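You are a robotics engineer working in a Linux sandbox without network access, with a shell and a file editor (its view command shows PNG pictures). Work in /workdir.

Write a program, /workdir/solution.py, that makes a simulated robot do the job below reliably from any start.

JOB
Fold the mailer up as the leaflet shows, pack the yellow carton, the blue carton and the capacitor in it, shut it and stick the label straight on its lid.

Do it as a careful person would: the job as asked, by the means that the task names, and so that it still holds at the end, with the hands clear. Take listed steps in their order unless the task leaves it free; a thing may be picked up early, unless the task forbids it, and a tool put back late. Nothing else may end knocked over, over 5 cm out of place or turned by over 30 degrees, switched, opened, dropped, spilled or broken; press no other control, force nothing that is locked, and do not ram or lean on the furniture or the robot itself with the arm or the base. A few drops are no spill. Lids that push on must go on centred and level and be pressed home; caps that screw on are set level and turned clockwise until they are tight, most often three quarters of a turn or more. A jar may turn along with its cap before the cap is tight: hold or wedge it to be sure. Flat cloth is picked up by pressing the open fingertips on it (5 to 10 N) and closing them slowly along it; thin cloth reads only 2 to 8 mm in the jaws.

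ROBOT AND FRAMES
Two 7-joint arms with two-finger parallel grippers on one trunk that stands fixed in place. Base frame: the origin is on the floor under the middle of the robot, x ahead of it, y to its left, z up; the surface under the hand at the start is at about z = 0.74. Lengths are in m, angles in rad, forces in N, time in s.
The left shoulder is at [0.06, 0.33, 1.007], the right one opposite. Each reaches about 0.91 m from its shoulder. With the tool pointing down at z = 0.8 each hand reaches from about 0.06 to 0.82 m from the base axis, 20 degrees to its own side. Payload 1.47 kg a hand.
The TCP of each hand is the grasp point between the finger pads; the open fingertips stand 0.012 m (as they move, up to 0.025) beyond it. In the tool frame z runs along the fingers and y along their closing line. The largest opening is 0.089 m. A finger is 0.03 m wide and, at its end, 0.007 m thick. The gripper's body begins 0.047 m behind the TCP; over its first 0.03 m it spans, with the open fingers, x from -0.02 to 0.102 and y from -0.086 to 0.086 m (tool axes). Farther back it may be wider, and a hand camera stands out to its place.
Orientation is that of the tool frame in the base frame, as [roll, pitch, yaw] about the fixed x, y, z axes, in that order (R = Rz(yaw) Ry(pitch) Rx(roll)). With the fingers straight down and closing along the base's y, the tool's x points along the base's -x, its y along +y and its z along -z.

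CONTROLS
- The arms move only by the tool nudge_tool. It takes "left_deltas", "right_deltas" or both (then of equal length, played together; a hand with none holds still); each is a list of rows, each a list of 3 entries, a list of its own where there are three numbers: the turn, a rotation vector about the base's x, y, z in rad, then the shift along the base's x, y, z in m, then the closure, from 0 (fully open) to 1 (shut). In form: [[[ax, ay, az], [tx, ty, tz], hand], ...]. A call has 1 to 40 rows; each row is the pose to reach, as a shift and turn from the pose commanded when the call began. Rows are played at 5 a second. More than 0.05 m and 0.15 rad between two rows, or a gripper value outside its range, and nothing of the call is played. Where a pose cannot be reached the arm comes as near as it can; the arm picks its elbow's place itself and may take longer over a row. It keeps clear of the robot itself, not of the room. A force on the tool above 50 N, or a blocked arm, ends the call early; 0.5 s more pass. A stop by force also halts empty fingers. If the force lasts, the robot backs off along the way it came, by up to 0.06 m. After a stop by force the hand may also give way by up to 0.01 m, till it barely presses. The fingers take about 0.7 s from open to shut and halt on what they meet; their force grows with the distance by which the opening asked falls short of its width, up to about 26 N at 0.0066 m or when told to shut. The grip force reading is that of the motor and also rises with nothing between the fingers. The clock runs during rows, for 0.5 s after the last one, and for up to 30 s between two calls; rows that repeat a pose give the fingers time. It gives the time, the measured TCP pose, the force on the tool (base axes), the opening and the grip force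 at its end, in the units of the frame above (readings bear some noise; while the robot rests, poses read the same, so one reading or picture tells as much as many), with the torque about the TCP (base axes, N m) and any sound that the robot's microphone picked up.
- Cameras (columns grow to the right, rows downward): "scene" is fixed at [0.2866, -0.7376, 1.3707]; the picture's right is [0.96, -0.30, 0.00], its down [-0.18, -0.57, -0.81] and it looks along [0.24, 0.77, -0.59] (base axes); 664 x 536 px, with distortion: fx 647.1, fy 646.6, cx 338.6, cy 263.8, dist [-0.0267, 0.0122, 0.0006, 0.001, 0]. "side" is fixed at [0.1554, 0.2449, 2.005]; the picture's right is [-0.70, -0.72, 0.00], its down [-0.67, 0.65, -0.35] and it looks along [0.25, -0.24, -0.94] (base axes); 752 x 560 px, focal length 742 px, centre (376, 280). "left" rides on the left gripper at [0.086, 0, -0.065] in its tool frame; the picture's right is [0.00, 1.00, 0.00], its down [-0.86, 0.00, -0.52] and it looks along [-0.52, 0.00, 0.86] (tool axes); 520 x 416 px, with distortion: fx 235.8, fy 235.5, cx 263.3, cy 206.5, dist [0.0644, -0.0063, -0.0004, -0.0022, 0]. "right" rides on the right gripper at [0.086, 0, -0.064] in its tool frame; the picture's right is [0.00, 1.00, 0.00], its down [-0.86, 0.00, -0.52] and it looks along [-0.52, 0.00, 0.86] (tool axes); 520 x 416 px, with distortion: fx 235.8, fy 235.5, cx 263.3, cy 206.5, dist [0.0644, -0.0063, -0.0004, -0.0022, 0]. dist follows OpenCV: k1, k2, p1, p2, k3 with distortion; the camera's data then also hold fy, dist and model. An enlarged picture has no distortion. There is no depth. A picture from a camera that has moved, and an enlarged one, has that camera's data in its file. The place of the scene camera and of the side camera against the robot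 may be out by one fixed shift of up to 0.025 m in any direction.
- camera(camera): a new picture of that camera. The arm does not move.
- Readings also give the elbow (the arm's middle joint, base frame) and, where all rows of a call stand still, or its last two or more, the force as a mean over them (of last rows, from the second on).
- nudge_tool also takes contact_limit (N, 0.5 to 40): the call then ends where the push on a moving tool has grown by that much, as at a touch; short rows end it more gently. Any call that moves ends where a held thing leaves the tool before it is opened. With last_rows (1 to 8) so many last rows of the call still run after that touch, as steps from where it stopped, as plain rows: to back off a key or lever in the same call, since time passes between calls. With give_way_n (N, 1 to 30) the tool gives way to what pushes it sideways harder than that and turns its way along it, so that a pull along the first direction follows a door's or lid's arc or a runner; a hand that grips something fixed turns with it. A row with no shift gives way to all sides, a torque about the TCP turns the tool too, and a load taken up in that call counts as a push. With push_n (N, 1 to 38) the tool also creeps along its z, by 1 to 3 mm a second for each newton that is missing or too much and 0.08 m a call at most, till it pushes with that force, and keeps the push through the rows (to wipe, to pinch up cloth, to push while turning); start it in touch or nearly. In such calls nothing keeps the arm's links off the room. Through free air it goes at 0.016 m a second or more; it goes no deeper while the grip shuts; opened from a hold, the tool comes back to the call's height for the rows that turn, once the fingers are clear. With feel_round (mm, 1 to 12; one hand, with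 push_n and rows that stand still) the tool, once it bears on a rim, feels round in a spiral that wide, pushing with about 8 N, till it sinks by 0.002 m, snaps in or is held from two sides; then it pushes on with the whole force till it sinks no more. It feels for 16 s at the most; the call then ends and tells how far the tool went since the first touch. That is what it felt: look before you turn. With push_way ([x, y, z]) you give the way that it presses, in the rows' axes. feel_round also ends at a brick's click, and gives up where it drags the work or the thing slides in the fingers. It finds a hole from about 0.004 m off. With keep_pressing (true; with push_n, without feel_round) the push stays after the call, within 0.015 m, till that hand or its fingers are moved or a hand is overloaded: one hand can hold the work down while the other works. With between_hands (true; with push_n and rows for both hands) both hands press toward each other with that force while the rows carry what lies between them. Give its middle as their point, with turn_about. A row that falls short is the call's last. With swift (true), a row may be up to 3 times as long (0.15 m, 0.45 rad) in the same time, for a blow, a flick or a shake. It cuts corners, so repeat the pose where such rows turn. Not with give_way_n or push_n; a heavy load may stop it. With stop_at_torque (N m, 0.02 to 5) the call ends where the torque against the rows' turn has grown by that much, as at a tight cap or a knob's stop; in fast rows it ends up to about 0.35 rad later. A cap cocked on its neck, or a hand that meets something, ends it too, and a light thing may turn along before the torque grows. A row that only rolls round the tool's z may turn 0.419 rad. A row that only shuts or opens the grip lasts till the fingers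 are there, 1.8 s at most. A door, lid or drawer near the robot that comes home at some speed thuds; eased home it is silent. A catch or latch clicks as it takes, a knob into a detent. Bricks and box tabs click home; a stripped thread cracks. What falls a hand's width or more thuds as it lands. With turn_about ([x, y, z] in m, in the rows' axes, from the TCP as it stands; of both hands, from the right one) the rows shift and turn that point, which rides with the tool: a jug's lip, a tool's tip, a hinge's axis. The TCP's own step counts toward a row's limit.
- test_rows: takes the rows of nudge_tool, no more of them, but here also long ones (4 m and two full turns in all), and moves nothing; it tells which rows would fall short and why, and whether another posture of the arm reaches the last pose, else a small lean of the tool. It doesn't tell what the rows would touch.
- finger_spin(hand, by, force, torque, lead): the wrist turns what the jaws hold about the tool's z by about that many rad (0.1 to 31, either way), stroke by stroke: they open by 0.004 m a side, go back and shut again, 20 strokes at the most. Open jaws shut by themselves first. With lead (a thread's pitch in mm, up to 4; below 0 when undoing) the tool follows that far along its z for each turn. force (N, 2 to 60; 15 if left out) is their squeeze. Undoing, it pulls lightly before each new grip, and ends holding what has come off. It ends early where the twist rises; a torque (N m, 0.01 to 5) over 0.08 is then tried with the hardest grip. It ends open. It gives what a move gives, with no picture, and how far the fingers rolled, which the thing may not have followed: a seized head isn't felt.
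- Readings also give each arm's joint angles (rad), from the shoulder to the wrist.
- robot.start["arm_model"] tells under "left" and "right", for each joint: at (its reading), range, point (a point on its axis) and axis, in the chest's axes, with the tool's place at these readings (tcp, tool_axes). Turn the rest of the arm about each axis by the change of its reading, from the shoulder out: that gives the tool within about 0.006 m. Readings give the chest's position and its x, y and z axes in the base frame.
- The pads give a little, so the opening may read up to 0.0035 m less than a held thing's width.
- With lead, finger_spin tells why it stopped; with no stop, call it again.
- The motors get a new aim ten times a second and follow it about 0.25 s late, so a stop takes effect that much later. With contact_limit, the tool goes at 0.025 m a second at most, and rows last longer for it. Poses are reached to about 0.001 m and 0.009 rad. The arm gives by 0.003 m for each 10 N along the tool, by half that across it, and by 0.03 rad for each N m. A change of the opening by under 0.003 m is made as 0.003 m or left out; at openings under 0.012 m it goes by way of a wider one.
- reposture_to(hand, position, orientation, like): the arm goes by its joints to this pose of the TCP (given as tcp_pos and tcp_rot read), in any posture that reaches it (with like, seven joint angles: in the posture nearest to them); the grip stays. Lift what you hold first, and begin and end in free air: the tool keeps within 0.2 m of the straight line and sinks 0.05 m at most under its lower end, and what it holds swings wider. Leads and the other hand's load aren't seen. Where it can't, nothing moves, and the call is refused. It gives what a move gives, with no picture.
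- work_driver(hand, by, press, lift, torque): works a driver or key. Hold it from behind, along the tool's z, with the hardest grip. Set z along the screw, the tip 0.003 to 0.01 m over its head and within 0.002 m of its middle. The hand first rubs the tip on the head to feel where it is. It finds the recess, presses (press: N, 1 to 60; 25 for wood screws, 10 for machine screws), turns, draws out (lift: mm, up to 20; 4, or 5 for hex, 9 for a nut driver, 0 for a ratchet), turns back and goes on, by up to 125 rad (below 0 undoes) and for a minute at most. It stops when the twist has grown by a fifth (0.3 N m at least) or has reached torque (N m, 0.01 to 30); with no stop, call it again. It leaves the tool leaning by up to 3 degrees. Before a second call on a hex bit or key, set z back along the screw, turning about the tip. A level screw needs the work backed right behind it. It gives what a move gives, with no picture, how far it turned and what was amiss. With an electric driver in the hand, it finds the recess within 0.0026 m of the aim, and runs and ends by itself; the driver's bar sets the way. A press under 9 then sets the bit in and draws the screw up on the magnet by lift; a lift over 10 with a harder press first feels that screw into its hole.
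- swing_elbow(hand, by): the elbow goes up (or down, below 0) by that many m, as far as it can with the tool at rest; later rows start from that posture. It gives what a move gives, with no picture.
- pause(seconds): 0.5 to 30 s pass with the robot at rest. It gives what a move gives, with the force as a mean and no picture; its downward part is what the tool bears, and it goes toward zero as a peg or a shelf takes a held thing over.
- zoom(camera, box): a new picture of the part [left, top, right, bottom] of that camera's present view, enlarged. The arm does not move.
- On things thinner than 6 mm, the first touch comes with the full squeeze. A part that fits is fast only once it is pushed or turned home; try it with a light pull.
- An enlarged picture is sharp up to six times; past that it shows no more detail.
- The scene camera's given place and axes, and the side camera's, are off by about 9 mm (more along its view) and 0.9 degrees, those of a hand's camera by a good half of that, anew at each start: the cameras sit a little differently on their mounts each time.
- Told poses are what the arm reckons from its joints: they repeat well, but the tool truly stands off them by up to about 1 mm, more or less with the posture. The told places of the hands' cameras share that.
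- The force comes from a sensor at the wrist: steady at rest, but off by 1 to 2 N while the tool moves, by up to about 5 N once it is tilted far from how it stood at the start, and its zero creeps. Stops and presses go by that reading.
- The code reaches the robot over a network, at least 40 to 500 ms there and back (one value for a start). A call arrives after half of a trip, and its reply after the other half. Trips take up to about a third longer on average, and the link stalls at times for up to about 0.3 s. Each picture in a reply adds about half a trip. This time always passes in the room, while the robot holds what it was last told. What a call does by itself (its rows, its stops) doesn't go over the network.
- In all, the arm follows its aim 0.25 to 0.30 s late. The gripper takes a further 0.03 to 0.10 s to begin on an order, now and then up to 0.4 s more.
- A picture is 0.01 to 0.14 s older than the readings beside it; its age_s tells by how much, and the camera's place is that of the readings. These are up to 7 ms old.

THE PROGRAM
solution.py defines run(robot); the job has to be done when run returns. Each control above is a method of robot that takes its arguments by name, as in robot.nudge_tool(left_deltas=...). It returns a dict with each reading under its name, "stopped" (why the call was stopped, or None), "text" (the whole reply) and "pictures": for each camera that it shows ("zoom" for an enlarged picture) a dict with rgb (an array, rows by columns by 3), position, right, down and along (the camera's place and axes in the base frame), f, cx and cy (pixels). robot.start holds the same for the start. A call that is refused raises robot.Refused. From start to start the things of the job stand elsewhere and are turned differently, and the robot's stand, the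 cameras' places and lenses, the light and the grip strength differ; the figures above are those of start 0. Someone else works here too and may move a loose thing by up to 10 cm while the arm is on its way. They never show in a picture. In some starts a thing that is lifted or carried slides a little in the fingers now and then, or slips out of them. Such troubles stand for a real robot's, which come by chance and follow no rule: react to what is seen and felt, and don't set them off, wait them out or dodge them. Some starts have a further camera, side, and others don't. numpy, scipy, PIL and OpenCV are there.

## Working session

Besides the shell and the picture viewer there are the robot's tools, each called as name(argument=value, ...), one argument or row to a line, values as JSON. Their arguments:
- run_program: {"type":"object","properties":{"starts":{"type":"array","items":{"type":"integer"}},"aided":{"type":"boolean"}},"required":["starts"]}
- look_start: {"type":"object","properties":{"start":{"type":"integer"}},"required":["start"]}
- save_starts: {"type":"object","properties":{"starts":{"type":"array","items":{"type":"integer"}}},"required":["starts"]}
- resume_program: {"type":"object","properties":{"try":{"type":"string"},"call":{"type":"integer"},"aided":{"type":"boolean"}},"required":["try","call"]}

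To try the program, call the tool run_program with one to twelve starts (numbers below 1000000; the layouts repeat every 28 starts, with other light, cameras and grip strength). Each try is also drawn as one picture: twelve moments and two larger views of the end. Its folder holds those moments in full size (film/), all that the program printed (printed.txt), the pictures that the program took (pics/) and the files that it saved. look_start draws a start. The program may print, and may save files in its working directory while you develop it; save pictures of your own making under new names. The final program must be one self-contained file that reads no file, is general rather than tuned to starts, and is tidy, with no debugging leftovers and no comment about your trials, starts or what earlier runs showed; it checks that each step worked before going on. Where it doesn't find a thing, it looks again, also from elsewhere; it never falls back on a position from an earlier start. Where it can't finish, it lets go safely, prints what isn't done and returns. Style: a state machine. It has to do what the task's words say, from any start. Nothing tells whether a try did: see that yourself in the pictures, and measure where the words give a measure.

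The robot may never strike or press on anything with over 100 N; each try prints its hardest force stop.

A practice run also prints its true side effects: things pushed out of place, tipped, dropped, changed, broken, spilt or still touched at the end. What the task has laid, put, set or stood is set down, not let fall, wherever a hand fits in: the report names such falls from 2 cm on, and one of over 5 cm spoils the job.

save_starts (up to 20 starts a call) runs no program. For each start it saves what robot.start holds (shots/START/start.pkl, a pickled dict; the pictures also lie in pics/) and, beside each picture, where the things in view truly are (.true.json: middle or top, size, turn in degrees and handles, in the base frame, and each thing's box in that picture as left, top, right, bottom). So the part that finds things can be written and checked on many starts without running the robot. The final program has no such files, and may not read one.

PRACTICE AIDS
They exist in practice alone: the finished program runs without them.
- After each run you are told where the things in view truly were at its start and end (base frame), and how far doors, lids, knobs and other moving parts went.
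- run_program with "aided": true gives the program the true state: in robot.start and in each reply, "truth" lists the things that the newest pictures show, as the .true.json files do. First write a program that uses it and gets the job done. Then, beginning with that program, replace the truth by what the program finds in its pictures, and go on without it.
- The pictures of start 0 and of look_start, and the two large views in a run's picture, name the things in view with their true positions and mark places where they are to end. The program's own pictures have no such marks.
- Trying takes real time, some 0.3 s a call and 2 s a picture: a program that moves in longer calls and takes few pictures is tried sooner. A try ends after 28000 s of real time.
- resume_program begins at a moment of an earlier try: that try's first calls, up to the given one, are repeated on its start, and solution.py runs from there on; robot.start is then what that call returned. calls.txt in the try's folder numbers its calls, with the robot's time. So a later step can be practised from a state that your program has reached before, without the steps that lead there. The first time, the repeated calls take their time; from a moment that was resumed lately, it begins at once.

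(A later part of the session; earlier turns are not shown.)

run_program(
  starts=[28,41,44,45,47,48,50,51,52,53,54,55],
  aided=true,
)

```text
start 28: the program ran to its end; ended at 958 s after 435 calls; force stops 0; side effects: none; picture: runs/073_start28/film.png
truly, at the start (base frame, m): mailer middle [0.451, -0.114, 0.741], turned -101.0 degrees; yellow carton middle [0.436, 0.207, 0.749], turned 130.0 degrees; mailer inside top [0.455, -0.114, 0.743], turned -101.0 degrees; blue carton middle [0.682, 0.219, 0.748], turned -104.0 degrees; capacitor middle [0.576, 0.058, 0.749], turned -76.0 degrees; label middle [0.56, -0.348, 0.816], turned -121.0 degrees; mailer left inner wall middle [0.485, 0.063, 0.741], turned to -0.0 degrees (shut 90.0, open 0.0); mailer right outer wall middle [0.429, -0.227, 0.741], turned to -0.0 degrees (shut 90.0, open 0.0); mailer left wall top middle [0.479, 0.032, 0.741], turned to -0.0 degrees (shut 90.0, open 0.0); mailer right front ear middle [0.353, -0.201, 0.741], turned to -0.0 degrees (shut 90.0, open 0.0); mailer right wall top middle [0.423, -0.259, 0.741], turned to -0.0 degrees (shut 90.0, open 0.0); mailer right back ear middle [0.509, -0.232, 0.741], turned to 0.0 degrees (shut 90.0, open 0.0); mailer front wall middle [0.372, -0.098, 0.741], turned to 0.0 degrees (shut 90.0, open 0.0); mailer right inner wall middle [0.416, -0.291, 0.741], turned to -0.0 degrees (shut 90.0, open 0.0); mailer left front ear middle [0.393, 0.005, 0.741], turned to -0.0 degrees (shut 90.0, open 0.0); mailer left outer wall middle [0.473, 0.0, 0.741], turned to -0.0 degrees (shut 90.0, open 0.0)
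truly, at the end (base frame, m): mailer middle [0.477, -0.025, 0.741], turned -93.0 degrees; yellow carton middle [0.477, 0.022, 0.752], turned -3.0 degrees; mailer inside top [0.481, -0.025, 0.743], turned -93.0 degrees; blue carton middle [0.468, -0.072, 0.751], turned 177.0 degrees; capacitor middle [0.473, -0.023, 0.752], turned 177.0 degrees; label middle [0.475, -0.045, 0.8], turned -94.0 degrees; mailer right wall top middle [0.473, -0.108, 0.8], turned to 93.1 degrees (shut 90.0, open 0.0); mailer left wall top middle [0.48, 0.057, 0.801], turned to 82.1 degrees (shut 90.0, open 0.0); mailer right front ear middle [0.443, -0.106, 0.77], turned to 89.4 degrees (shut 90.0, open 0.0); mailer right outer wall middle [0.473, -0.111, 0.771], turned to 89.5 degrees (shut 90.0, open 0.0); mailer right lid wing middle [0.474, -0.098, 0.777], turned to 94.3 degrees (shut 90.0, open 0.0); mailer left outer wall middle [0.48, 0.061, 0.771], turned to 89.6 degrees (shut 90.0, open 0.0); mailer left front ear middle [0.451, 0.059, 0.77], turned to 89.4 degrees (shut 90.0, open 0.0); mailer right inner wall middle [0.473, -0.104, 0.771], turned to 86.2 degrees (shut 90.0, open 0.0); mailer left inner wall middle [0.48, 0.054, 0.773], turned to 97.1 degrees (shut 90.0, open 0.0); mailer left lid wing middle [0.481, 0.048, 0.777], turned to 93.9 degrees (shut 90.0, open 0.0)
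truly, parts that move: mailer left inner wall turns from 90 (shut) to 0 (open) degrees: -0 at the start, -0 to 109.8 on the way, 97.1 at the end; mailer right outer wall turns from 90 (shut) to 0 (open) degrees: -0 at the start, -0.1 to 90.4 on the way, 89.5 at the end; mailer left wall top turns from 90 (shut) to 0 (open) degrees: -0 at the start, -0.1 to 84.3 on the way, 82.1 at the end; mailer right front ear turns from 90 (shut) to 0 (open) degrees: -0 at the start, -6.5 to 149.1 on the way, 89.4 at the end; mailer right wall top turns from 90 (shut) to 0 (open) degrees: -0 at the start, -1 to 99.4 on the way, 93.1 at the end; mailer right back ear turns from 90 (shut) to 0 (open) degrees: 0 at the start, -20.2 to 139.6 on the way, 89.5 at the end; mailer front wall turns from 90 (shut) to 0 (open) degrees: 0 at the start, 0 to 139.3 on the way, 89.3 at the end; mailer right inner wall turns from 90 (shut) to 0 (open) degrees: -0 at the start, -0 to 109.4 on the way, 86.2 at the end
The mailer is folded, packed, shut and labelled.

start 41: the program ran to its end; ended at 1036 s after 408 calls; force stops 0; side effects: none; picture: runs/073_start41/film.png
truly, at the start (base frame, m): mailer middle [0.497, 0.145, 0.741], turned -76.0 degrees; yellow carton middle [0.607, 0.401, 0.749], turned 176.0 degrees; mailer inside top [0.501, 0.146, 0.743], turned -76.0 degrees; blue carton middle [0.417, 0.441, 0.748], turned -98.0 degrees; capacitor middle [0.38, 0.275, 0.749], turned -134.0 degrees; label middle [0.577, -0.13, 0.816], turned -114.0 degrees; mailer right front ear middle [0.446, 0.024, 0.741], turned to -0.0 degrees (shut 90.0, open 0.0); mailer right wall top middle [0.534, 0.002, 0.741], turned to -0.0 degrees (shut 90.0, open 0.0);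 mailer right inner wall middle [0.542, -0.029, 0.741], turned to -0.0 degrees (shut 90.0, open 0.0); mailer right outer wall middle [0.526, 0.034, 0.741], turned to -0.0 degrees (shut 90.0, open 0.0); mailer front wall middle [0.419, 0.126, 0.741], turned to 0.0 degrees (shut 90.0, open 0.0); mailer left inner wall middle [0.453, 0.32, 0.741], turned to -0.0 degrees (shut 90.0, open 0.0); label feeder middle [0.621, -0.15, 0.777], turned -114.0 degrees; mailer left wall top middle [0.46, 0.289, 0.741], turned to -0.0 degrees (shut 90.0, open 0.0); mailer right back ear middle [0.6, 0.063, 0.741], turned to 0.0 degrees (shut 90.0, open 0.0); folded blue t-shirt middle [0.57, 0.733, 0.769], turned -89.0 degrees
truly, at the end (base frame, m): mailer middle [0.499, 0.07, 0.741], turned -88.0 degrees; yellow carton middle [0.493, 0.116, 0.752], turned 4.0 degrees; mailer inside top [0.503, 0.07, 0.743], turned -88.0 degrees; blue carton middle [0.499, 0.023, 0.751], turned -178.0 degrees; capacitor middle [0.496, 0.07, 0.752], turned -177.0 degrees; label middle [0.498, 0.05, 0.8], turned -88.0 degrees; mailer left wall top middle [0.496, 0.152, 0.8], turned to 92.6 degrees (shut 90.0, open 0.0); mailer right wall top middle [0.503, -0.013, 0.8], turned to 93.2 degrees (shut 90.0, open 0.0); mailer right front ear middle [0.474, -0.014, 0.77], turned to 89.4 degrees (shut 90.0, open 0.0); mailer left front ear middle [0.467, 0.151, 0.77], turned to 89.4 degrees (shut 90.0, open 0.0); mailer left outer wall middle [0.496, 0.155, 0.771], turned to 89.5 degrees (shut 90.0, open 0.0); mailer right outer wall middle [0.503, -0.016, 0.771], turned to 89.5 degrees (shut 90.0, open 0.0); mailer left lid wing middle [0.498, 0.142, 0.777], turned to 94.8 degrees (shut 90.0, open 0.0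); mailer right lid wing middle [0.504, -0.004, 0.777], turned to 93.1 degrees (shut 90.0, open 0.0); mailer left inner wall middle [0.496, 0.148, 0.772], turned to 86.7 degrees (shut 90.0, open 0.0); mailer right inner wall middle [0.503, -0.009, 0.771], turned to 86.1 degrees (shut 90.0, open 0.0)
truly, parts that move: mailer right front ear turns from 90 (shut) to 0 (open) degrees: -0 at the start, -7.6 to 148.8 on the way, 89.4 at the end; mailer right wall top turns from 90 (shut) to 0 (open) degrees: -0 at the start, -0.9 to 99.4 on the way, 93.2 at the end; mailer right inner wall turns from 90 (shut) to 0 (open) degrees: -0 at the start, -0 to 108.6 on the way, 86.1 at the end; mailer right outer wall turns from 90 (shut) to 0 (open) degrees: -0 at the start, -0 to 90.4 on the way, 89.5 at the end; mailer front wall turns from 90 (shut) to 0 (open) degrees: 0 at the start, -0.1 to 140.2 on the way, 89.3 at the end; mailer left inner wall turns from 90 (shut) to 0 (open) degrees: -0 at the start, -0 to 107.8 on the way, 86.7 at the end; mailer left wall top turns from 90 (shut) to 0 (open) degrees: -0 at the start, -0.2 to 98 on the way, 92.6 at the end; mailer right back ear turns from 90 (shut) to 0 (open) degrees: 0 at the start, -23.5 to 138.3 on the way, 89.5 at the end
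The mailer is folded, packed, shut and labelled.

start 44: the program ran to its end; ended at 961 s after 433 calls; force stops 0; side effects: none; picture: runs/073_start44/film.png
truly, at the start (base frame, m): mailer middle [0.545, 0.016, 0.741], turned -108.0 degrees; yellow carton middle [0.524, 0.242, 0.749], turned 57.0 degrees; mailer inside top [0.548, 0.015, 0.743], turned -108.0 degrees; blue carton middle [0.737, 0.246, 0.748], turned 81.0 degrees; capacitor middle [0.764, 0.168, 0.749], turned 143.0 degrees; label middle [0.66, -0.338, 0.816], turned -75.0 degrees; mailer left inner wall middle [0.601, 0.187, 0.741], turned to -0.0 degrees (shut 90.0, open 0.0); mailer left wall top middle [0.591, 0.157, 0.741], turned to -0.0 degrees (shut 90.0, open 0.0); mailer left outer wall middle [0.581, 0.126, 0.741], turned to -0.0 degrees (shut 90.0, open 0.0); mailer right inner wall middle [0.488, -0.155, 0.741], turned to -0.0 degrees (shut 90.0, open 0.0); mailer right wall top middle [0.498, -0.125, 0.741], turned to -0.0 degrees (shut 90.0, open 0.0); mailer right front ear middle [0.436, -0.059, 0.741], turned to -0.0 degrees (shut 90.0, open 0.0); mailer left front ear middle [0.502, 0.141, 0.741], turned to -0.0 degrees (shut 90.0, open 0.0); mailer right outer wall middle [0.509, -0.094, 0.741], turned to -0.0 degrees (shut 90.0, open 0.0); mailer left back ear middle [0.653, 0.091, 0.741], turned to 0.0 degrees (shut 90.0, open 0.0); mailer right back ear middle [0.587, -0.109, 0.741], turned to 0.0 degrees (shut 90.0, open 0.0)
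truly, at the end (base frame, m): mailer middle [0.528, -0.009, 0.741], turned -94.0 degrees; yellow carton middle [0.53, 0.039, 0.752], turned -5.0 degrees; mailer inside top [0.532, -0.009, 0.743], turned -94.0 degrees; blue carton middle [0.52, -0.054, 0.751], turned -4.0 degrees; capacitor middle [0.527, -0.007, 0.752], turned 176.0 degrees; label middle [0.524, -0.029, 0.8], turned -96.0 degrees; mailer left wall top middle [0.533, 0.073, 0.801], turned to 87.5 degrees (shut 90.0, open 0.0); mailer right wall top middle [0.522, -0.092, 0.8], turned to 93.4 degrees (shut 90.0, open 0.0); mailer left front ear middle [0.504, 0.075, 0.77], turned to 89.4 degrees (shut 90.0, open 0.0); mailer right front ear middle [0.492, -0.089, 0.77], turned to 89.4 degrees (shut 90.0, open 0.0); mailer left outer wall middle [0.534, 0.077, 0.771], turned to 89.5 degrees (shut 90.0, open 0.0); mailer right outer wall middle [0.521, -0.095, 0.771], turned to 89.5 degrees (shut 90.0, open 0.0); mailer left lid wing middle [0.534, 0.064, 0.777], turned to 93.8 degrees (shut 90.0, open 0.0); mailer left inner wall middle [0.533, 0.07, 0.772], turned to 91.8 degrees (shut 90.0, open 0.0); mailer right lid wing middle [0.524, -0.082, 0.777], turned to 94.1 degrees (shut 90.0, open 0.0); mailer right inner wall middle [0.522, -0.088, 0.771], turned to 85.9 degrees (shut 90.0, open 0.0)
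truly, parts that move: mailer left inner wall turns from 90 (shut) to 0 (open) degrees: -0 at the start, -0 to 108.8 on the way, 91.8 at the end; mailer left wall top turns from 90 (shut) to 0 (open) degrees: -0 at the start, -0.2 to 95 on the way, 87.5 at the end; mailer left outer wall turns from 90 (shut) to 0 (open) degrees: -0 at the start, -0 to 90.4 on the way, 89.5 at the end; mailer right inner wall turns from 90 (shut) to 0 (open) degrees: -0 at the start, -0 to 108.5 on the way, 85.9 at the end; mailer right wall top turns from 90 (shut) to 0 (open) degrees: -0 at the start, -0.9 to 99.4 on the way, 93.4 at the end; mailer right front ear turns from 90 (shut) to 0 (open) degrees: -0 at the start, -6.7 to 147.3 on the way, 89.4 at the end; mailer left front ear turns from 90 (shut) to 0 (open) degrees: -0 at the start, -6.7 to 150.6 on the way, 89.4 at the end; mailer right outer wall turns from 90 (shut) to 0 (open) degrees: -0 at the start, -0 to 90.4 on the way, 89.5 at the end
The mailer is folded, packed, shut and labelled.

start 45: the program ran to its end; ended at 1133 s after 483 calls; force stops 0; side effects: none; picture: runs/073_start45/film.png
truly, at the start (base frame, m): mailer middle [0.448, 0.028, 0.741], turned -117.0 degrees; yellow carton middle [0.437, 0.261, 0.749], turned 85.0 degrees; mailer inside top [0.452, 0.026, 0.743], turned -117.0 degrees; blue carton middle [0.625, 0.215, 0.748], turned 42.0 degrees; capacitor middle [0.433, 0.343, 0.749], turned 103.0 degrees; label middle [0.537, -0.279, 0.816], turned -77.0 degrees; mailer right wall top middle [0.38, -0.104, 0.741], turned to -0.0 degrees (shut 90.0, open 0.0); mailer right outer wall middle [0.396, -0.074, 0.741], turned to -0.0 degrees (shut 90.0, open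 0.0); mailer right inner wall middle [0.366, -0.132, 0.741], turned to -0.0 degrees (shut 90.0, open 0.0); mailer right front ear middle [0.33, -0.029, 0.741], turned to -0.0 degrees (shut 90.0, open 0.0); mailer right back ear middle [0.471, -0.101, 0.741], turned to 0.0 degrees (shut 90.0, open 0.0); mailer left front ear middle [0.426, 0.158, 0.741], turned to -0.0 degrees (shut 90.0, open 0.0); mailer front wall middle [0.377, 0.065, 0.741], turned to 0.0 degrees (shut 90.0, open 0.0); mailer back wall middle [0.521, -0.009, 0.741], turned to -0.0 degrees (shut 90.0, open 0.0); mailer right lid wing middle [0.547, -0.131, 0.741], turned to 0.0 degrees (shut 90.0, open 0.0); mailer left wall top middle [0.516, 0.16, 0.741], turned to -0.0 degrees (shut 90.0, open 0.0)
truly, at the end (base frame, m): mailer middle [0.494, 0.139, 0.741], turned -75.0 degrees; yellow carton middle [0.481, 0.184, 0.752], turned -167.0 degrees; mailer inside top [0.498, 0.14, 0.743], turned -75.0 degrees; blue carton middle [0.502, 0.095, 0.751], turned 14.0 degrees; capacitor middle [0.492, 0.14, 0.752], turned 15.0 degrees; label middle [0.499, 0.12, 0.8], turned -76.0 degrees; mailer right wall top middle [0.515, 0.059, 0.801], turned to 89.5 degrees (shut 90.0, open 0.0); mailer left wall top middle [0.474, 0.219, 0.8], turned to 90.8 degrees (shut 90.0, open 0.0); mailer right front ear middle [0.487, 0.051, 0.77], turned to 89.4 degrees (shut 90.0, open 0.0); mailer right outer wall middle [0.516, 0.056, 0.771], turned to 89.5 degrees (shut 90.0, open 0.0); mailer left front ear middle [0.445, 0.211, 0.77], turned to 89.4 degrees (shut 90.0, open 0.0); mailer right lid wing middle [0.514, 0.068, 0.777], turned to 93.9 degrees (shut 90.0, open 0.0); mailer right inner wall middle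 [0.514, 0.062, 0.772], turned to 89.8 degrees (shut 90.0, open 0.0); mailer left outer wall middle [0.473, 0.222, 0.771], turned to 89.5 degrees (shut 90.0, open 0.0); mailer left lid wing middle [0.477, 0.21, 0.777], turned to 94.3 degrees (shut 90.0, open 0.0); mailer left inner wall middle [0.475, 0.215, 0.772], turned to 88.5 degrees (shut 90.0, open 0.0)
truly, parts that move: mailer right wall top turns from 90 (shut) to 0 (open) degrees: -0 at the start, -0.9 to 98.6 on the way, 89.5 at the end; mailer right outer wall turns from 90 (shut) to 0 (open) degrees: -0 at the start, -0 to 90.4 on the way, 89.5 at the end; mailer right inner wall turns from 90 (shut) to 0 (open) degrees: -0 at the start, -0.1 to 108.7 on the way, 89.8 at the end; mailer right front ear turns from 90 (shut) to 0 (open) degrees: -0 at the start, -6.6 to 151.4 on the way, 89.4 at the end; mailer right back ear turns from 90 (shut) to 0 (open) degrees: 0 at the start, -26.1 to 142.8 on the way, 89.4 at the end; mailer left front ear turns from 90 (shut) to 0 (open) degrees: -0 at the start, -6.6 to 151.2 on the way, 89.4 at the end; mailer front wall turns from 90 (shut) to 0 (open) degrees: 0 at the start, 0 to 139.3 on the way, 89.3 at the end; mailer back wall turns from 90 (shut) to 0 (open) degrees: -0 at the start, -0 to 147.3 on the way, 91.2 at the end
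align: stopped in row 5 (left hand): the held thing left the tool; the commanded pose is now the measured one
align: stopped in row 13 (left hand): the held thing left the tool; the commanded pose is now the measured one
The mailer is folded, packed, shut and labelled.

start 47: the program ran to its end; ended at 1057 s after 413 calls; force stops 1, the hardest at 50 N; side effects: none; picture: runs/073_start47/film.png
truly, at the start (base frame, m): mailer middle [0.474, 0.038, 0.741], turned -86.0 degrees; yellow carton middle [0.671, 0.236, 0.749], turned -3.0 degrees; mailer inside top [0.478, 0.039, 0.743], turned -86.0 degrees; blue carton middle [0.569, 0.33, 0.748], turned 6.0 degrees; capacitor middle [0.705, 0.317, 0.749], turned -103.0 degrees; label middle [0.484, -0.348, 0.816], turned -85.0 degrees; mailer right outer wall middle [0.483, -0.077, 0.741], turned to -0.0 degrees (shut 90.0, open 0.0); mailer right wall top middle [0.485, -0.11, 0.741], turned to -0.0 degrees (shut 90.0, open 0.0); mailer right back ear middle [0.561, -0.06, 0.741], turned to 0.0 degrees (shut 90.0, open 0.0); mailer right inner wall middle [0.487, -0.142, 0.741], turned to -0.0 degrees (shut 90.0, open 0.0); mailer right front ear middle [0.402, -0.072, 0.741], turned to -0.0 degrees (shut 90.0, open 0.0); mailer back wall middle [0.555, 0.044, 0.741], turned to -0.0 degrees (shut 90.0, open 0.0); mailer right lid wing middle [0.641, -0.046, 0.741], turned to 0.0 degrees (shut 90.0, open 0.0); mailer front wall middle [0.393, 0.032, 0.741], turned to -0.0 degrees (shut 90.0, open 0.0); mailer lid middle [0.634, 0.05, 0.741], turned to -0.0 degrees (shut 90.0, open 0.0); mailer left back ear middle [0.546, 0.149, 0.741], turned to 0.0 degrees (shut 90.0, open 0.0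)
truly, at the end (base frame, m): mailer middle [0.48, 0.071, 0.741], turned -83.0 degrees; yellow carton middle [0.472, 0.117, 0.752], turned -174.0 degrees; mailer inside top [0.484, 0.071, 0.743], turned -83.0 degrees; blue carton middle [0.483, 0.025, 0.751], turned -83.0 degrees; capacitor middle [0.478, 0.072, 0.752], turned -173.0 degrees; label middle [0.482, 0.052, 0.8], turned -84.0 degrees; mailer right wall top middle [0.49, -0.012, 0.8], turned to 92.1 degrees (shut 90.0, open 0.0); mailer left wall top middle [0.47, 0.153, 0.8], turned to 91.7 degrees (shut 90.0, open 0.0); mailer right front ear middle [0.46, -0.015, 0.77], turned to 89.4 degrees (shut 90.0, open 0.0); mailer right outer wall middle [0.49, -0.015, 0.771], turned to 89.5 degrees (shut 90.0, open 0.0); mailer right lid wing middle [0.49, -0.002, 0.777], turned to 94.2 degrees (shut 90.0, open 0.0); mailer right inner wall middle [0.489, -0.008, 0.772], turned to 87.2 degrees (shut 90.0, open 0.0); mailer left front ear middle [0.441, 0.149, 0.77], turned to 89.4 degrees (shut 90.0, open 0.0); mailer right back ear middle [0.518, -0.008, 0.769], turned to 89.5 degrees (shut 90.0, open 0.0); mailer left outer wall middle [0.47, 0.156, 0.771], turned to 89.5 degrees (shut 90.0, open 0.0); mailer left lid wing middle [0.473, 0.143, 0.777], turned to 95.5 degrees (shut 90.0, open 0.0)
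truly, parts that move: mailer right outer wall turns from 90 (shut) to 0 (open) degrees: -0 at the start, -0 to 90.4 on the way, 89.5 at the end; mailer right wall top turns from 90 (shut) to 0 (open) degrees: -0 at the start, -1 to 99.5 on the way, 92.1 at the end; mailer right back ear turns from 90 (shut) to 0 (open) degrees: 0 at the start, -24.8 to 141.2 on the way, 89.5 at the end; mailer right inner wall turns from 90 (shut) to 0 (open) degrees: -0 at the start, -0 to 109.1 on the way, 87.2 at the end; mailer right front ear turns from 90 (shut) to 0 (open) degrees: -0 at the start, -6.3 to 153.7 on the way, 89.4 at the end; mailer back wall turns from 90 (shut) to 0 (open) degrees: -0 at the start, -0 to 146.9 on the way, 91.2 at the end; mailer right lid wing turns from 90 (shut) to 0 (open) degrees: 0 at the start, 0 to 160.6 on the way, 94.2 at the end; mailer front wall turns from 90 (shut) to 0 (open) degrees: -0 at the start, -0 to 139.2 on the way, 89.3 at the end
The mailer is folded, packed, shut and labelled.

start 48: the program ran to its end; ended at 928 s after 464 calls; force stops 0; side effects: none; picture: runs/073_start48/film.png
truly, at the start (base frame, m): mailer middle [0.562, 0.028, 0.741], turned 94.0 degrees; yellow carton middle [0.712, 0.317, 0.749], turned -101.0 degrees; mailer inside top [0.558, 0.028, 0.743], turned 94.0 degrees; blue carton middle [0.553, 0.392, 0.748], turned -157.0 degrees; capacitor middle [0.501, 0.304, 0.749], turned 41.0 degrees; label middle [0.581, -0.247, 0.816], turned -105.0 degrees; mailer left lid wing middle [0.409, -0.08, 0.741], turned to 0.0 degrees (shut 90.0, open 0.0); mailer lid middle [0.402, 0.016, 0.741], turned to -0.0 degrees (shut 90.0, open 0.0); mailer left back ear middle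 [0.491, -0.083, 0.741], turned to 0.0 degrees (shut 90.0, open 0.0); mailer tuck flap middle [0.327, 0.01, 0.741], turned to -0.0 degrees (shut 90.0, open 0.0); mailer right lid wing middle [0.394, 0.111, 0.741], turned to 0.0 degrees (shut 90.0, open 0.0); mailer right back ear middle [0.475, 0.127, 0.741], turned to 0.0 degrees (shut 90.0, open 0.0); mailer back wall middle [0.481, 0.022, 0.741], turned to -0.0 degrees (shut 90.0, open 0.0); mailer right inner wall middle [0.548, 0.208, 0.741], turned to -0.0 degrees (shut 90.0, open 0.0); mailer right wall top middle [0.551, 0.176, 0.741], turned to -0.0 degrees (shut 90.0, open 0.0); mailer right outer wall middle [0.553, 0.143, 0.741], turned to -0.0 degrees (shut 90.0, open 0.0)
truly, at the end (base frame, m): mailer middle [0.475, 0.069, 0.741], turned -95.0 degrees; yellow carton middle [0.477, 0.117, 0.752], turned 175.0 degrees; mailer inside top [0.479, 0.069, 0.743], turned -95.0 degrees; blue carton middle [0.468, 0.026, 0.751], turned 175.0 degrees; capacitor middle [0.535, 0.287, 0.749], turned 6.0 degrees; label middle [0.581, -0.247, 0.816], turned -105.0 degrees; mailer tuck flap middle [0.528, 0.065, 0.926], turned to -0.4 degrees (shut 90.0, open 0.0); mailer left lid wing middle [0.535, 0.16, 0.851], turned to 0.9 degrees (shut 90.0, open 0.0); mailer left wall top middle [0.482, 0.151, 0.801], turned to 89.5 degrees (shut 90.0, open 0.0); mailer lid middle [0.527, 0.065, 0.85], turned to 0.7 degrees (shut 90.0, open 0.0); mailer left front ear middle [0.453, 0.154, 0.77], turned to 89.4 degrees (shut 90.0, open 0.0); mailer left outer wall middle [0.483, 0.155, 0.771], turned to 89.5 degrees (shut 90.0, open 0.0); mailer left inner wall middle [0.482, 0.148, 0.772], turned to 89.8 degrees (shut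 90.0, open 0.0); mailer left back ear middle [0.512, 0.149, 0.77], turned to 89.4 degrees (shut 90.0, open 0.0); mailer front wall middle [0.424, 0.073, 0.771], turned to 89.1 degrees (shut 90.0, open 0.0); mailer back wall middle [0.527, 0.065, 0.771], turned to 89.3 degrees (shut 90.0, open 0.0)
truly, parts that move: mailer left lid wing turns from 90 (shut) to 0 (open) degrees: 0 at the start, -0.1 to 1.2 on the way, 0.9 at the end; mailer lid turns from 90 (shut) to 0 (open) degrees: -0 at the start, -0 to 1.4 on the way, 0.7 at the end; mailer left back ear turns from 90 (shut) to 0 (open) degrees: 0 at the start, -21.7 to 143.1 on the way, 89.4 at the end; mailer tuck flap turns from 90 (shut) to 0 (open) degrees: -0 at the start, -0.5 to 1.4 on the way, -0.4 at the end; mailer right lid wing turns from 90 (shut) to 0 (open) degrees: 0 at the start, 0 to 0.3 on the way, 0.2 at the end; mailer right back ear turns from 90 (shut) to 0 (open) degrees: 0 at the start, -21.7 to 140.8 on the way, 89.4 at the end; mailer back wall turns from 90 (shut) to 0 (open) degrees: -0 at the start, -0.1 to 145.8 on the way, 89.3 at the end; mailer right inner wall turns from 90 (shut) to 0 (open) degrees: -0 at the start, -0 to 107 on the way, 87.2 at the end
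yellow: the yellow carton is not between the fingers
capacitor: stopped in row 15 (left hand): the held thing left the tool; the commanded pose is now the measured
capacitor: right hand out of reach, approached as far as the arm can: row 1 (row 1: the arm would meet the oth
capacitor: right hand out of reach, approached as far as the arm can: row 1 (row 1: the arm would meet the oth
capacitor: right hand out of reach, approached as far as the arm can: row 1 (row 1: the arm would meet the oth

start 50: the program ran to its end; ended at 1071 s after 423 calls; force stops 0; side effects: none; picture: runs/073_start50/film.png
truly, at the start (base frame, m): mailer middle [0.546, -0.005, 0.741], turned -79.0 degrees; yellow carton middle [0.728, 0.235, 0.749], turned 142.0 degrees; mailer inside top [0.55, -0.004, 0.743], turned -79.0 degrees; blue carton middle [0.629, 0.264, 0.748], turned 50.0 degrees; capacitor middle [0.523, 0.302, 0.749], turned -149.0 degrees; label middle [0.508, -0.358, 0.816], turned -99.0 degrees; mailer front wall middle [0.467, -0.021, 0.741], turned to 0.0 degrees (shut 90.0, open 0.0); mailer right front ear middle [0.489, -0.123, 0.741], turned to -0.0 degrees (shut 90.0, open 0.0); mailer left inner wall middle [0.51, 0.172, 0.741], turned to -0.0 degrees (shut 90.0, open 0.0); mailer left wall top middle [0.517, 0.141, 0.741], turned to -0.0 degrees (shut 90.0, open 0.0); mailer left front ear middle [0.447, 0.082, 0.741], turned to -0.0 degrees (shut 90.0, open 0.0); mailer left outer wall middle [0.523, 0.109, 0.741], turned to -0.0 degrees (shut 90.0, open 0.0); mailer right outer wall middle [0.569, -0.118, 0.741], turned to -0.0 degrees (shut 90.0, open 0.0); mailer right wall top middle [0.575, -0.15, 0.741], turned to -0.0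 degrees (shut 90.0, open 0.0); mailer right inner wall middle [0.582, -0.181, 0.741], turned to -0.0 degrees (shut 90.0, open 0.0); mailer left back ear middle [0.603, 0.114, 0.741], turned to 0.0 degrees (shut 90.0, open 0.0)
truly, at the end (base frame, m): mailer middle [0.533, 0.054, 0.741], turned -84.0 degrees; yellow carton middle [0.524, 0.101, 0.752], turned -176.0 degrees; mailer inside top [0.537, 0.054, 0.743], turned -84.0 degrees; blue carton middle [0.535, 0.006, 0.751], turned -85.0 degrees; capacitor middle [0.529, 0.054, 0.752], turned -173.0 degrees; label middle [0.534, 0.033, 0.8], turned -84.0 degrees; mailer right wall top middle [0.541, -0.029, 0.801], turned to 89.7 degrees (shut 90.0, open 0.0); mailer left wall top middle [0.524, 0.136, 0.8], turned to 91.9 degrees (shut 90.0, open 0.0); mailer right front ear middle [0.512, -0.032, 0.77], turned to 89.4 degrees (shut 90.0, open 0.0); mailer right outer wall middle [0.542, -0.032, 0.771], turned to 89.5 degrees (shut 90.0, open 0.0); mailer right lid wing middle [0.541, -0.019, 0.777], turned to 93.0 degrees (shut 90.0, open 0.0); mailer left front ear middle [0.495, 0.133, 0.77], turned to 89.4 degrees (shut 90.0, open 0.0); mailer right inner wall middle [0.541, -0.025, 0.772], turned to 89.6 degrees (shut 90.0, open 0.0); mailer left outer wall middle [0.524, 0.139, 0.771], turned to 89.5 degrees (shut 90.0, open 0.0); mailer left lid wing middle [0.526, 0.126, 0.777], turned to 95.4 degrees (shut 90.0, open 0.0); mailer left inner wall middle [0.524, 0.132, 0.772], turned to 87.4 degrees (shut 90.0, open 0.0)
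truly, parts that move: mailer front wall turns from 90 (shut) to 0 (open) degrees: 0 at the start, 0 to 139.1 on the way, 89.3 at the end; mailer right front ear turns from 90 (shut) to 0 (open) degrees: -0 at the start, -6.2 to 151.2 on the way, 89.4 at the end; mailer left inner wall turns from 90 (shut) to 0 (open) degrees: -0 at the start, -0 to 109.1 on the way, 87.4 at the end; mailer left wall top turns from 90 (shut) to 0 (open) degrees: -0 at the start, -0.2 to 97.9 on the way, 91.9 at the end; mailer left front ear turns from 90 (shut) to 0 (open) degrees: -0 at the start, -6.2 to 149.9 on the way, 89.4 at the end; mailer left outer wall turns from 90 (shut) to 0 (open) degrees: -0 at the start, -0 to 90.3 on the way, 89.5 at the end; mailer right outer wall turns from 90 (shut) to 0 (open) degrees: -0 at the start, -0 to 90.4 on the way, 89.5 at the end; mailer right wall top turns from 90 (shut) to 0 (open) degrees: -0 at the start, -0.9 to 98.4 on the way, 89.7 at the end
The mailer is folded, packed, shut and labelled.

start 51: the program ran to its end; ended at 1032 s after 469 calls; force stops 0; side effects: none; picture: runs/073_start51/film.png
truly, at the start (base frame, m): mailer middle [0.588, -0.106, 0.741], turned -113.0 degrees; yellow carton middle [0.598, 0.277, 0.749], turned 79.0 degrees; mailer inside top [0.591, -0.107, 0.743], turned -113.0 degrees; blue carton middle [0.589, 0.186, 0.748], turned 126.0 degrees; capacitor middle [0.662, 0.171, 0.749], turned 15.0 degrees; label middle [0.569, -0.416, 0.816], turned -63.0 degrees; mailer right front ear middle [0.473, -0.171, 0.741], turned to -0.0 degrees (shut 90.0, open 0.0); mailer right outer wall middle [0.543, -0.212, 0.741], turned to -0.0 degrees (shut 90.0, open 0.0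); mailer right wall top middle [0.53, -0.242, 0.741], turned to -0.0 degrees (shut 90.0, open 0.0); mailer right inner wall middle [0.517, -0.272, 0.741], turned to -0.0 degrees (shut 90.0, open 0.0); mailer front wall middle [0.513, -0.074, 0.741], turned to 0.0 degrees (shut 90.0, open 0.0); mailer right back ear middle [0.62, -0.233, 0.741], turned to 0.0 degrees (shut 90.0, open 0.0); mailer left front ear middle [0.555, 0.022, 0.741], turned to -0.0 degrees (shut 90.0, open 0.0); mailer back wall middle [0.662, -0.137, 0.741], turned to -0.0 degrees (shut 90.0, open 0.0); label feeder middle [0.613, -0.394, 0.777], turned -63.0 degrees; mailer left outer wall middle [0.633, 0.001, 0.741], turned to -0.0 degrees (shut 90.0, open 0.0)
truly, at the end (base frame, m): mailer middle [0.525, 0.02, 0.741], turned -88.0 degrees; yellow carton middle [0.521, 0.069, 0.752], turned -177.0 degrees; mailer inside top [0.529, 0.02, 0.743], turned -88.0 degrees; blue carton middle [0.524, -0.023, 0.751], turned 93.0 degrees; capacitor middle [0.522, 0.023, 0.752], turned 2.0 degrees; label middle [0.524, 0.001, 0.8], turned -88.0 degrees; mailer right wall top middle [0.528, -0.063, 0.8], turned to 92.8 degrees (shut 90.0, open 0.0); mailer left wall top middle [0.522, 0.103, 0.801], turned to 85.5 degrees (shut 90.0, open 0.0); mailer right front ear middle [0.499, -0.064, 0.77], turned to 89.4 degrees (shut 90.0, open 0.0); mailer left front ear middle [0.493, 0.101, 0.77], turned to 89.4 degrees (shut 90.0, open 0.0); mailer right outer wall middle [0.528, -0.066, 0.771], turned to 89.5 degrees (shut 90.0, open 0.0); mailer left outer wall middle [0.522, 0.106, 0.771], turned to 89.5 degrees (shut 90.0, open 0.0); mailer right lid wing middle [0.529, -0.053, 0.777], turned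 to 94.1 degrees (shut 90.0, open 0.0); mailer right inner wall middle [0.528, -0.059, 0.772], turned to 86.5 degrees (shut 90.0, open 0.0); mailer left lid wing middle [0.524, 0.093, 0.777], turned to 94.6 degrees (shut 90.0, open 0.0); mailer left inner wall middle [0.522, 0.099, 0.772], turned to 93.8 degrees (shut 90.0, open 0.0)
truly, parts that move: mailer right front ear turns from 90 (shut) to 0 (open) degrees: -0 at the start, -6.6 to 149.8 on the way, 89.4 at the end; mailer right outer wall turns from 90 (shut) to 0 (open) degrees: -0 at the start, -0 to 90.4 on the way, 89.5 at the end; mailer right wall top turns from 90 (shut) to 0 (open) degrees: -0 at the start, -0.9 to 99.4 on the way, 92.8 at the end; mailer right inner wall turns from 90 (shut) to 0 (open) degrees: -0 at the start, -0 to 108.2 on the way, 86.5 at the end; mailer front wall turns from 90 (shut) to 0 (open) degrees: 0 at the start, 0 to 139.4 on the way, 89.3 at the end; mailer right back ear turns from 90 (shut) to 0 (open) degrees: 0 at the start, -23.9 to 141.7 on the way, 89.5 at the end; mailer left front ear turns from 90 (shut) to 0 (open) degrees: -0 at the start, -6.6 to 152.3 on the way, 89.4 at the end; mailer back wall turns from 90 (shut) to 0 (open) degrees: -0 at the start, -0 to 146.6 on the way, 91.2 at the end
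align: the blue carton is not between the fingers
The mailer is folded, packed, shut and labelled.

start 52: the program ran to its end; ended at 947 s after 431 calls; force stops 0; side effects: none; picture: runs/073_start52/film.png
truly, at the start (base frame, m): mailer middle [0.459, -0.003, 0.741], turned -90.0 degrees; yellow carton middle [0.593, 0.233, 0.749], turned 115.0 degrees; mailer inside top [0.463, -0.003, 0.743], turned -90.0 degrees; blue carton middle [0.627, 0.369, 0.748], turned -101.0 degrees; capacitor middle [0.706, 0.152, 0.749], turned 141.0 degrees; label middle [0.548, -0.341, 0.816], turned -77.0 degrees; mailer left inner wall middle [0.457, 0.177, 0.741], turned to -0.0 degrees (shut 90.0, open 0.0); mailer right outer wall middle [0.459, -0.119, 0.741], turned to -0.0 degrees (shut 90.0, open 0.0); mailer right wall top middle [0.459, -0.152, 0.741], turned to -0.0 degrees (shut 90.0, open 0.0); mailer left wall top middle [0.458, 0.145, 0.741], turned to -0.0 degrees (shut 90.0, open 0.0); mailer right inner wall middle [0.46, -0.183, 0.741], turned to -0.0 degrees (shut 90.0, open 0.0); mailer right front ear middle [0.38, -0.109, 0.741], turned to -0.0 degrees (shut 90.0, open 0.0); mailer right back ear middle [0.539, -0.108, 0.741], turned to 0.0 degrees (shut 90.0, open 0.0); mailer left outer wall middle [0.458, 0.112, 0.741], turned to -0.0 degrees (shut 90.0, open 0.0); mailer front wall middle [0.378, -0.004, 0.741], turned to -0.0 degrees (shut 90.0, open 0.0); mailer left back ear middle [0.537, 0.102, 0.741], turned to 0.0 degrees (shut 90.0, open 0.0)
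truly, at the end (base frame, m): mailer middle [0.532, 0.088, 0.741], turned -82.0 degrees; yellow carton middle [0.523, 0.136, 0.752], turned -172.0 degrees; mailer inside top [0.536, 0.088, 0.743], turned -82.0 degrees; blue carton middle [0.535, 0.045, 0.751], turned -172.0 degrees; capacitor middle [0.528, 0.092, 0.752], turned 8.0 degrees; label middle [0.534, 0.069, 0.8], turned -82.0 degrees; mailer right wall top middle [0.543, 0.006, 0.8], turned to 91.9 degrees (shut 90.0, open 0.0); mailer left wall top middle [0.521, 0.17, 0.801], turned to 83.1 degrees (shut 90.0, open 0.0); mailer right front ear middle [0.514, 0.002, 0.77], turned to 89.4 degrees (shut 90.0, open 0.0); mailer left front ear middle [0.492, 0.166, 0.77], turned to 89.4 degrees (shut 90.0, open 0.0); mailer right outer wall middle [0.544, 0.002, 0.771], turned to 89.5 degrees (shut 90.0, open 0.0); mailer right lid wing middle [0.543, 0.016, 0.777], turned to 94.7 degrees (shut 90.0, open 0.0); mailer right inner wall middle [0.543, 0.009, 0.772], turned to 87.4 degrees (shut 90.0, open 0.0); mailer left outer wall middle [0.52, 0.173, 0.771], turned to 89.6 degrees (shut 90.0, open 0.0); mailer left inner wall middle [0.521, 0.166, 0.773], turned to 96.2 degrees (shut 90.0, open 0.0); mailer left lid wing middle [0.523, 0.16, 0.777], turned to 94.3 degrees (shut 90.0, open 0.0)
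truly, parts that move: mailer left inner wall turns from 90 (shut) to 0 (open) degrees: -0 at the start, -0 to 109.3 on the way, 96.2 at the end; mailer right outer wall turns from 90 (shut) to 0 (open) degrees: -0 at the start, -0 to 90.4 on the way, 89.5 at the end; mailer right wall top turns from 90 (shut) to 0 (open) degrees: -0 at the start, -0.9 to 99.5 on the way, 91.9 at the end; mailer left wall top turns from 90 (shut) to 0 (open) degrees: -0 at the start, -0.1 to 88.4 on the way, 83.1 at the end; mailer right inner wall turns from 90 (shut) to 0 (open) degrees: -0 at the start, -0 to 108.9 on the way, 87.4 at the end; mailer right front ear turns from 90 (shut) to 0 (open) degrees: -0 at the start, -6.7 to 147.3 on the way, 89.4 at the end; mailer right back ear turns from 90 (shut) to 0 (open) degrees: 0 at the start, -21.6 to 142.8 on the way, 89.5 at the end; mailer left outer wall turns from 90 (shut) to 0 (open) degrees: -0 at the start, -0 to 90.4 on the way, 89.6 at the end
The mailer is folded, packed, shut and labelled.

start 53: the program ran to its end; ended at 995 s after 433 calls; force stops 0; side effects: none; picture: runs/073_start53/film.png
truly, at the start (base frame, m): mailer middle [0.575, -0.057, 0.741], turned -101.0 degrees; yellow carton middle [0.683, 0.193, 0.749], turned 100.0 degrees; mailer inside top [0.579, -0.057, 0.743], turned -101.0 degrees; blue carton middle [0.614, 0.221, 0.748], turned 53.0 degrees; capacitor middle [0.5, 0.212, 0.749], turned -177.0 degrees; label middle [0.582, -0.395, 0.816], turned -102.0 degrees; mailer right front ear middle [0.477, -0.145, 0.741], turned to -0.0 degrees (shut 90.0, open 0.0); mailer right wall top middle [0.547, -0.202, 0.741], turned to -0.0 degrees (shut 90.0, open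 0.0); mailer right outer wall middle [0.553, -0.17, 0.741], turned to -0.0 degrees (shut 90.0, open 0.0); mailer right inner wall middle [0.541, -0.234, 0.741], turned to -0.0 degrees (shut 90.0, open 0.0); mailer front wall middle [0.496, -0.042, 0.741], turned to 0.0 degrees (shut 90.0, open 0.0); mailer right back ear middle [0.633, -0.175, 0.741], turned to 0.0 degrees (shut 90.0, open 0.0); mailer left front ear middle [0.516, 0.061, 0.741], turned to -0.0 degrees (shut 90.0, open 0.0); mailer left inner wall middle [0.609, 0.12, 0.741], turned to -0.0 degrees (shut 90.0, open 0.0); mailer back wall middle [0.655, -0.072, 0.741], turned to -0.0 degrees (shut 90.0, open 0.0); mailer left wall top middle [0.603, 0.089, 0.741], turned to -0.0 degrees (shut 90.0, open 0.0)
truly, at the end (base frame, m): mailer middle [0.52, -0.004, 0.741], turned -92.0 degrees; yellow carton middle [0.52, 0.042, 0.752], turned -3.0 degrees; mailer inside top [0.524, -0.004, 0.743], turned -92.0 degrees; blue carton middle [0.517, -0.05, 0.751], turned -2.0 degrees; capacitor middle [0.517, -0.002, 0.752], turned -2.0 degrees; label middle [0.52, -0.024, 0.8], turned -92.0 degrees; mailer right wall top middle [0.517, -0.087, 0.8], turned to 91.1 degrees (shut 90.0, open 0.0); mailer left wall top middle [0.523, 0.079, 0.8], turned to 92.7 degrees (shut 90.0, open 0.0); mailer right front ear middle [0.488, -0.086, 0.77], turned to 89.4 degrees (shut 90.0, open 0.0); mailer left front ear middle [0.494, 0.08, 0.77], turned to 89.4 degrees (shut 90.0, open 0.0); mailer right outer wall middle [0.517, -0.09, 0.771], turned to 89.5 degrees (shut 90.0, open 0.0); mailer right lid wing middle [0.519, -0.078, 0.777], turned to 92.1 degrees (shut 90.0, open 0.0); mailer right inner wall middle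 [0.517, -0.083, 0.772], turned to 88.2 degrees (shut 90.0, open 0.0); mailer left outer wall middle [0.523, 0.082, 0.771], turned to 89.5 degrees (shut 90.0, open 0.0); mailer left lid wing middle [0.524, 0.068, 0.777], turned to 94.8 degrees (shut 90.0, open 0.0); mailer left inner wall middle [0.523, 0.075, 0.772], turned to 86.6 degrees (shut 90.0, open 0.0)
truly, parts that move: mailer right front ear turns from 90 (shut) to 0 (open) degrees: -0 at the start, -6.7 to 151.5 on the way, 89.4 at the end; mailer right wall top turns from 90 (shut) to 0 (open) degrees: -0 at the start, -0.9 to 98.8 on the way, 91.1 at the end; mailer right outer wall turns from 90 (shut) to 0 (open) degrees: -0 at the start, -0 to 90.4 on the way, 89.5 at the end; mailer right inner wall turns from 90 (shut) to 0 (open) degrees: -0 at the start, -0 to 109.3 on the way, 88.2 at the end; mailer front wall turns from 90 (shut) to 0 (open) degrees: 0 at the start, 0 to 139.7 on the way, 89.3 at the end; mailer right back ear turns from 90 (shut) to 0 (open) degrees: 0 at the start, -21.3 to 137.6 on the way, 89.5 at the end; mailer left front ear turns from 90 (shut) to 0 (open) degrees: -0 at the start, -6.7 to 148.4 on the way, 89.4 at the end; mailer left inner wall turns from 90 (shut) to 0 (open) degrees: -0 at the start, -0 to 109.8 on the way, 86.6 at the end
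The mailer is folded, packed, shut and labelled.

start 54: the program ran to its end; ended at 1029 s after 465 calls; force stops 0; side effects: none; picture: runs/073_start54/film.png
truly, at the start (base frame, m): mailer middle [0.552, 0.05, 0.741], turned -124.0 degrees; yellow carton middle [0.743, 0.384, 0.749], turned -168.0 degrees; mailer inside top [0.556, 0.048, 0.743], turned -124.0 degrees; blue carton middle [0.535, 0.352, 0.748], turned -169.0 degrees; capacitor middle [0.631, 0.389, 0.749], turned -161.0 degrees; label middle [0.524, -0.221, 0.816], turned -103.0 degrees; mailer right inner wall middle [0.452, -0.099, 0.741], turned to -0.0 degrees (shut 90.0, open 0.0); mailer right wall top middle [0.469, -0.073, 0.741], turned to -0.0 degrees (shut 90.0, open 0.0); mailer right front ear middle [0.428, 0.008, 0.741], turned to -0.0 degrees (shut 90.0, open 0.0); mailer right outer wall middle [0.488, -0.046, 0.741], turned to -0.0 degrees (shut 90.0, open 0.0); mailer left front ear middle [0.545, 0.182, 0.741], turned to -0.0 degrees (shut 90.0, open 0.0); mailer front wall middle [0.485, 0.095, 0.741], turned to 0.0 degrees (shut 90.0, open 0.0); mailer right back ear middle [0.56, -0.081, 0.741], turned to 0.0 degrees (shut 90.0, open 0.0); label feeder middle [0.572, -0.232, 0.777], turned -103.0 degrees; mailer left outer wall middle [0.617, 0.146, 0.741], turned to -0.0 degrees (shut 90.0, open 0.0); mailer left wall top middle [0.635, 0.173, 0.741], turned to -0.0 degrees (shut 90.0, open 0.0)
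truly, at the end (base frame, m): mailer middle [0.501, 0.206, 0.741], turned -77.0 degrees; yellow carton middle [0.488, 0.253, 0.752], turned 11.0 degrees; mailer inside top [0.505, 0.207, 0.743], turned -77.0 degrees; blue carton middle [0.517, 0.162, 0.751], turned 13.0 degrees; capacitor middle [0.498, 0.207, 0.752], turned 13.0 degrees; label middle [0.505, 0.187, 0.8], turned -78.0 degrees; mailer right wall top middle [0.52, 0.126, 0.8], turned to 93.1 degrees (shut 90.0, open 0.0); mailer left wall top middle [0.482, 0.287, 0.8], turned to 92.2 degrees (shut 90.0, open 0.0); mailer left front ear middle [0.453, 0.28, 0.77], turned to 89.4 degrees (shut 90.0, open 0.0); mailer right front ear middle [0.491, 0.119, 0.77], turned to 89.4 degrees (shut 90.0, open 0.0); mailer right outer wall middle [0.521, 0.122, 0.771], turned to 89.5 degrees (shut 90.0, open 0.0); mailer right lid wing middle [0.519, 0.136, 0.777], turned to 94.2 degrees (shut 90.0, open 0.0); mailer right inner wall middle [0.519, 0.129, 0.771], turned to 86.2 degrees (shut 90.0, open 0.0); mailer left outer wall middle [0.481, 0.29, 0.771], turned to 89.5 degrees (shut 90.0, open 0.0); mailer left lid wing middle [0.485, 0.277, 0.777], turned to 96.3 degrees (shut 90.0, open 0.0); mailer left inner wall middle [0.483, 0.283, 0.772], turned to 87.1 degrees (shut 90.0, open 0.0)
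truly, parts that move: mailer right inner wall turns from 90 (shut) to 0 (open) degrees: -0 at the start, -0 to 109.5 on the way, 86.2 at the end; mailer right wall top turns from 90 (shut) to 0 (open) degrees: -0 at the start, -0.9 to 99.3 on the way, 93.1 at the end; mailer right front ear turns from 90 (shut) to 0 (open) degrees: -0 at the start, -7.5 to 147.9 on the way, 89.4 at the end; mailer right outer wall turns from 90 (shut) to 0 (open) degrees: -0 at the start, -0 to 90.4 on the way, 89.5 at the end; mailer left front ear turns from 90 (shut) to 0 (open) degrees: -0 at the start, -7.5 to 146.9 on the way, 89.4 at the end; mailer front wall turns from 90 (shut) to 0 (open) degrees: 0 at the start, 0 to 140.1 on the way, 89.3 at the end; mailer right back ear turns from 90 (shut) to 0 (open) degrees: 0 at the start, -21.3 to 141.3 on the way, 89.5 at the end; mailer left outer wall turns from 90 (shut) to 0 (open) degrees: -0 at the start, -0 to 90.4 on the way, 89.5 at the end
yellow: the yellow carton has to be taken anew
The mailer is folded, packed, shut and labelled.

start 55: the program ran to its end; ended at 1154 s after 525 calls; force stops 0; side effects: none; picture: runs/073_start55/film.png
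truly, at the start (base frame, m): mailer middle [0.539, 0.081, 0.741], turned 104.0 degrees; yellow carton middle [0.75, 0.25, 0.749], turned -29.0 degrees; mailer inside top [0.535, 0.08, 0.743], turned 104.0 degrees; blue carton middle [0.763, 0.14, 0.748], turned 176.0 degrees; capacitor middle [0.469, 0.35, 0.749], turned -154.0 degrees; label middle [0.463, -0.336, 0.816], turned -89.0 degrees; mailer left lid wing middle [0.407, -0.051, 0.741], turned to 0.0 degrees (shut 90.0, open 0.0); mailer right back ear middle [0.436, 0.164, 0.741], turned to 0.0 degrees (shut 90.0, open 0.0); mailer right lid wing middle [0.36, 0.135, 0.741], turned to 0.0 degrees (shut 90.0, open 0.0); mailer right wall top middle [0.503, 0.225, 0.741], turned to -0.0 degrees (shut 90.0, open 0.0); mailer right inner wall middle [0.495, 0.256, 0.741], turned to -0.0 degrees (shut 90.0, open 0.0); mailer right outer wall middle [0.511, 0.193, 0.741], turned to -0.0 degrees (shut 90.0, open 0.0); mailer left back ear middle [0.488, -0.04, 0.741], turned to 0.0 degrees (shut 90.0, open 0.0); mailer tuck flap middle [0.31, 0.023, 0.741], turned to -0.0 degrees (shut 90.0, open 0.0); mailer lid middle [0.384, 0.042, 0.741], turned to -0.0 degrees (shut 90.0, open 0.0); mailer back wall middle [0.461, 0.061, 0.741], turned to -0.0 degrees (shut 90.0, open 0.0)
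truly, at the end (base frame, m): mailer middle [0.51, 0.106, 0.741], turned -90.0 degrees; yellow carton middle [0.51, 0.154, 0.752], turned -1.0 degrees; mailer inside top [0.514, 0.106, 0.743], turned -90.0 degrees; blue carton middle [0.51, 0.062, 0.751], turned 91.0 degrees; capacitor middle [0.509, 0.109, 0.752], turned -180.0 degrees; label middle [0.499, 0.07, 0.799], turned -75.0 degrees; mailer left wall top middle [0.51, 0.189, 0.801], turned to 87.8 degrees (shut 90.0, open 0.0); mailer right wall top middle [0.51, 0.023, 0.8], turned to 92.3 degrees (shut 90.0, open 0.0); mailer left front ear middle [0.481, 0.188, 0.77], turned to 89.4 degrees (shut 90.0, open 0.0); mailer left outer wall middle [0.51, 0.192, 0.771], turned to 89.5 degrees (shut 90.0, open 0.0); mailer left lid wing middle [0.512, 0.179, 0.777], turned to 94.8 degrees (shut 90.0, open 0.0); mailer right outer wall middle [0.51, 0.02, 0.771], turned to 89.5 degrees (shut 90.0, open 0.0); mailer left inner wall middle [0.51, 0.185, 0.772], turned to 91.4 degrees (shut 90.0, open 0.0); mailer right front ear middle [0.481, 0.023, 0.77], turned to 89.4 degrees (shut 90.0, open 0.0); mailer right lid wing middle [0.512, 0.033, 0.777], turned to 94.0 degrees (shut 90.0, open 0.0); mailer right inner wall middle [0.51, 0.027, 0.772], turned to 87.0 degrees (shut 90.0, open 0.0)
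truly, parts that move: mailer left lid wing turns from 90 (shut) to 0 (open) degrees: 0 at the start, -0.2 to 162 on the way, 94.8 at the end; mailer right back ear turns from 90 (shut) to 0 (open) degrees: 0 at the start, -21.4 to 141.6 on the way, 89.5 at the end; mailer right lid wing turns from 90 (shut) to 0 (open) degrees: 0 at the start, 0 to 160.9 on the way, 94 at the end; mailer right wall top turns from 90 (shut) to 0 (open) degrees: -0 at the start, -0.9 to 99.5 on the way, 92.3 at the end; mailer right inner wall turns from 90 (shut) to 0 (open) degrees: -0 at the start, -0 to 108.8 on the way, 87 at the end; mailer right outer wall turns from 90 (shut) to 0 (open) degrees: -0 at the start, -0 to 90.4 on the way, 89.5 at the end; mailer left back ear turns from 90 (shut) to 0 (open) degrees: 0 at the start, -21.4 to 141.1 on the way, 89.5 at the end; mailer tuck flap turns from 90 (shut) to 0 (open) degrees: -0 at the start, -0.6 to 128 on the way, 88.1 at the end
left side: the side has not stayed up
smooth: the lid has come open
The label sticks 16 mm and 15 degrees off its place.
The mailer is folded, packed, shut and labelled.
```

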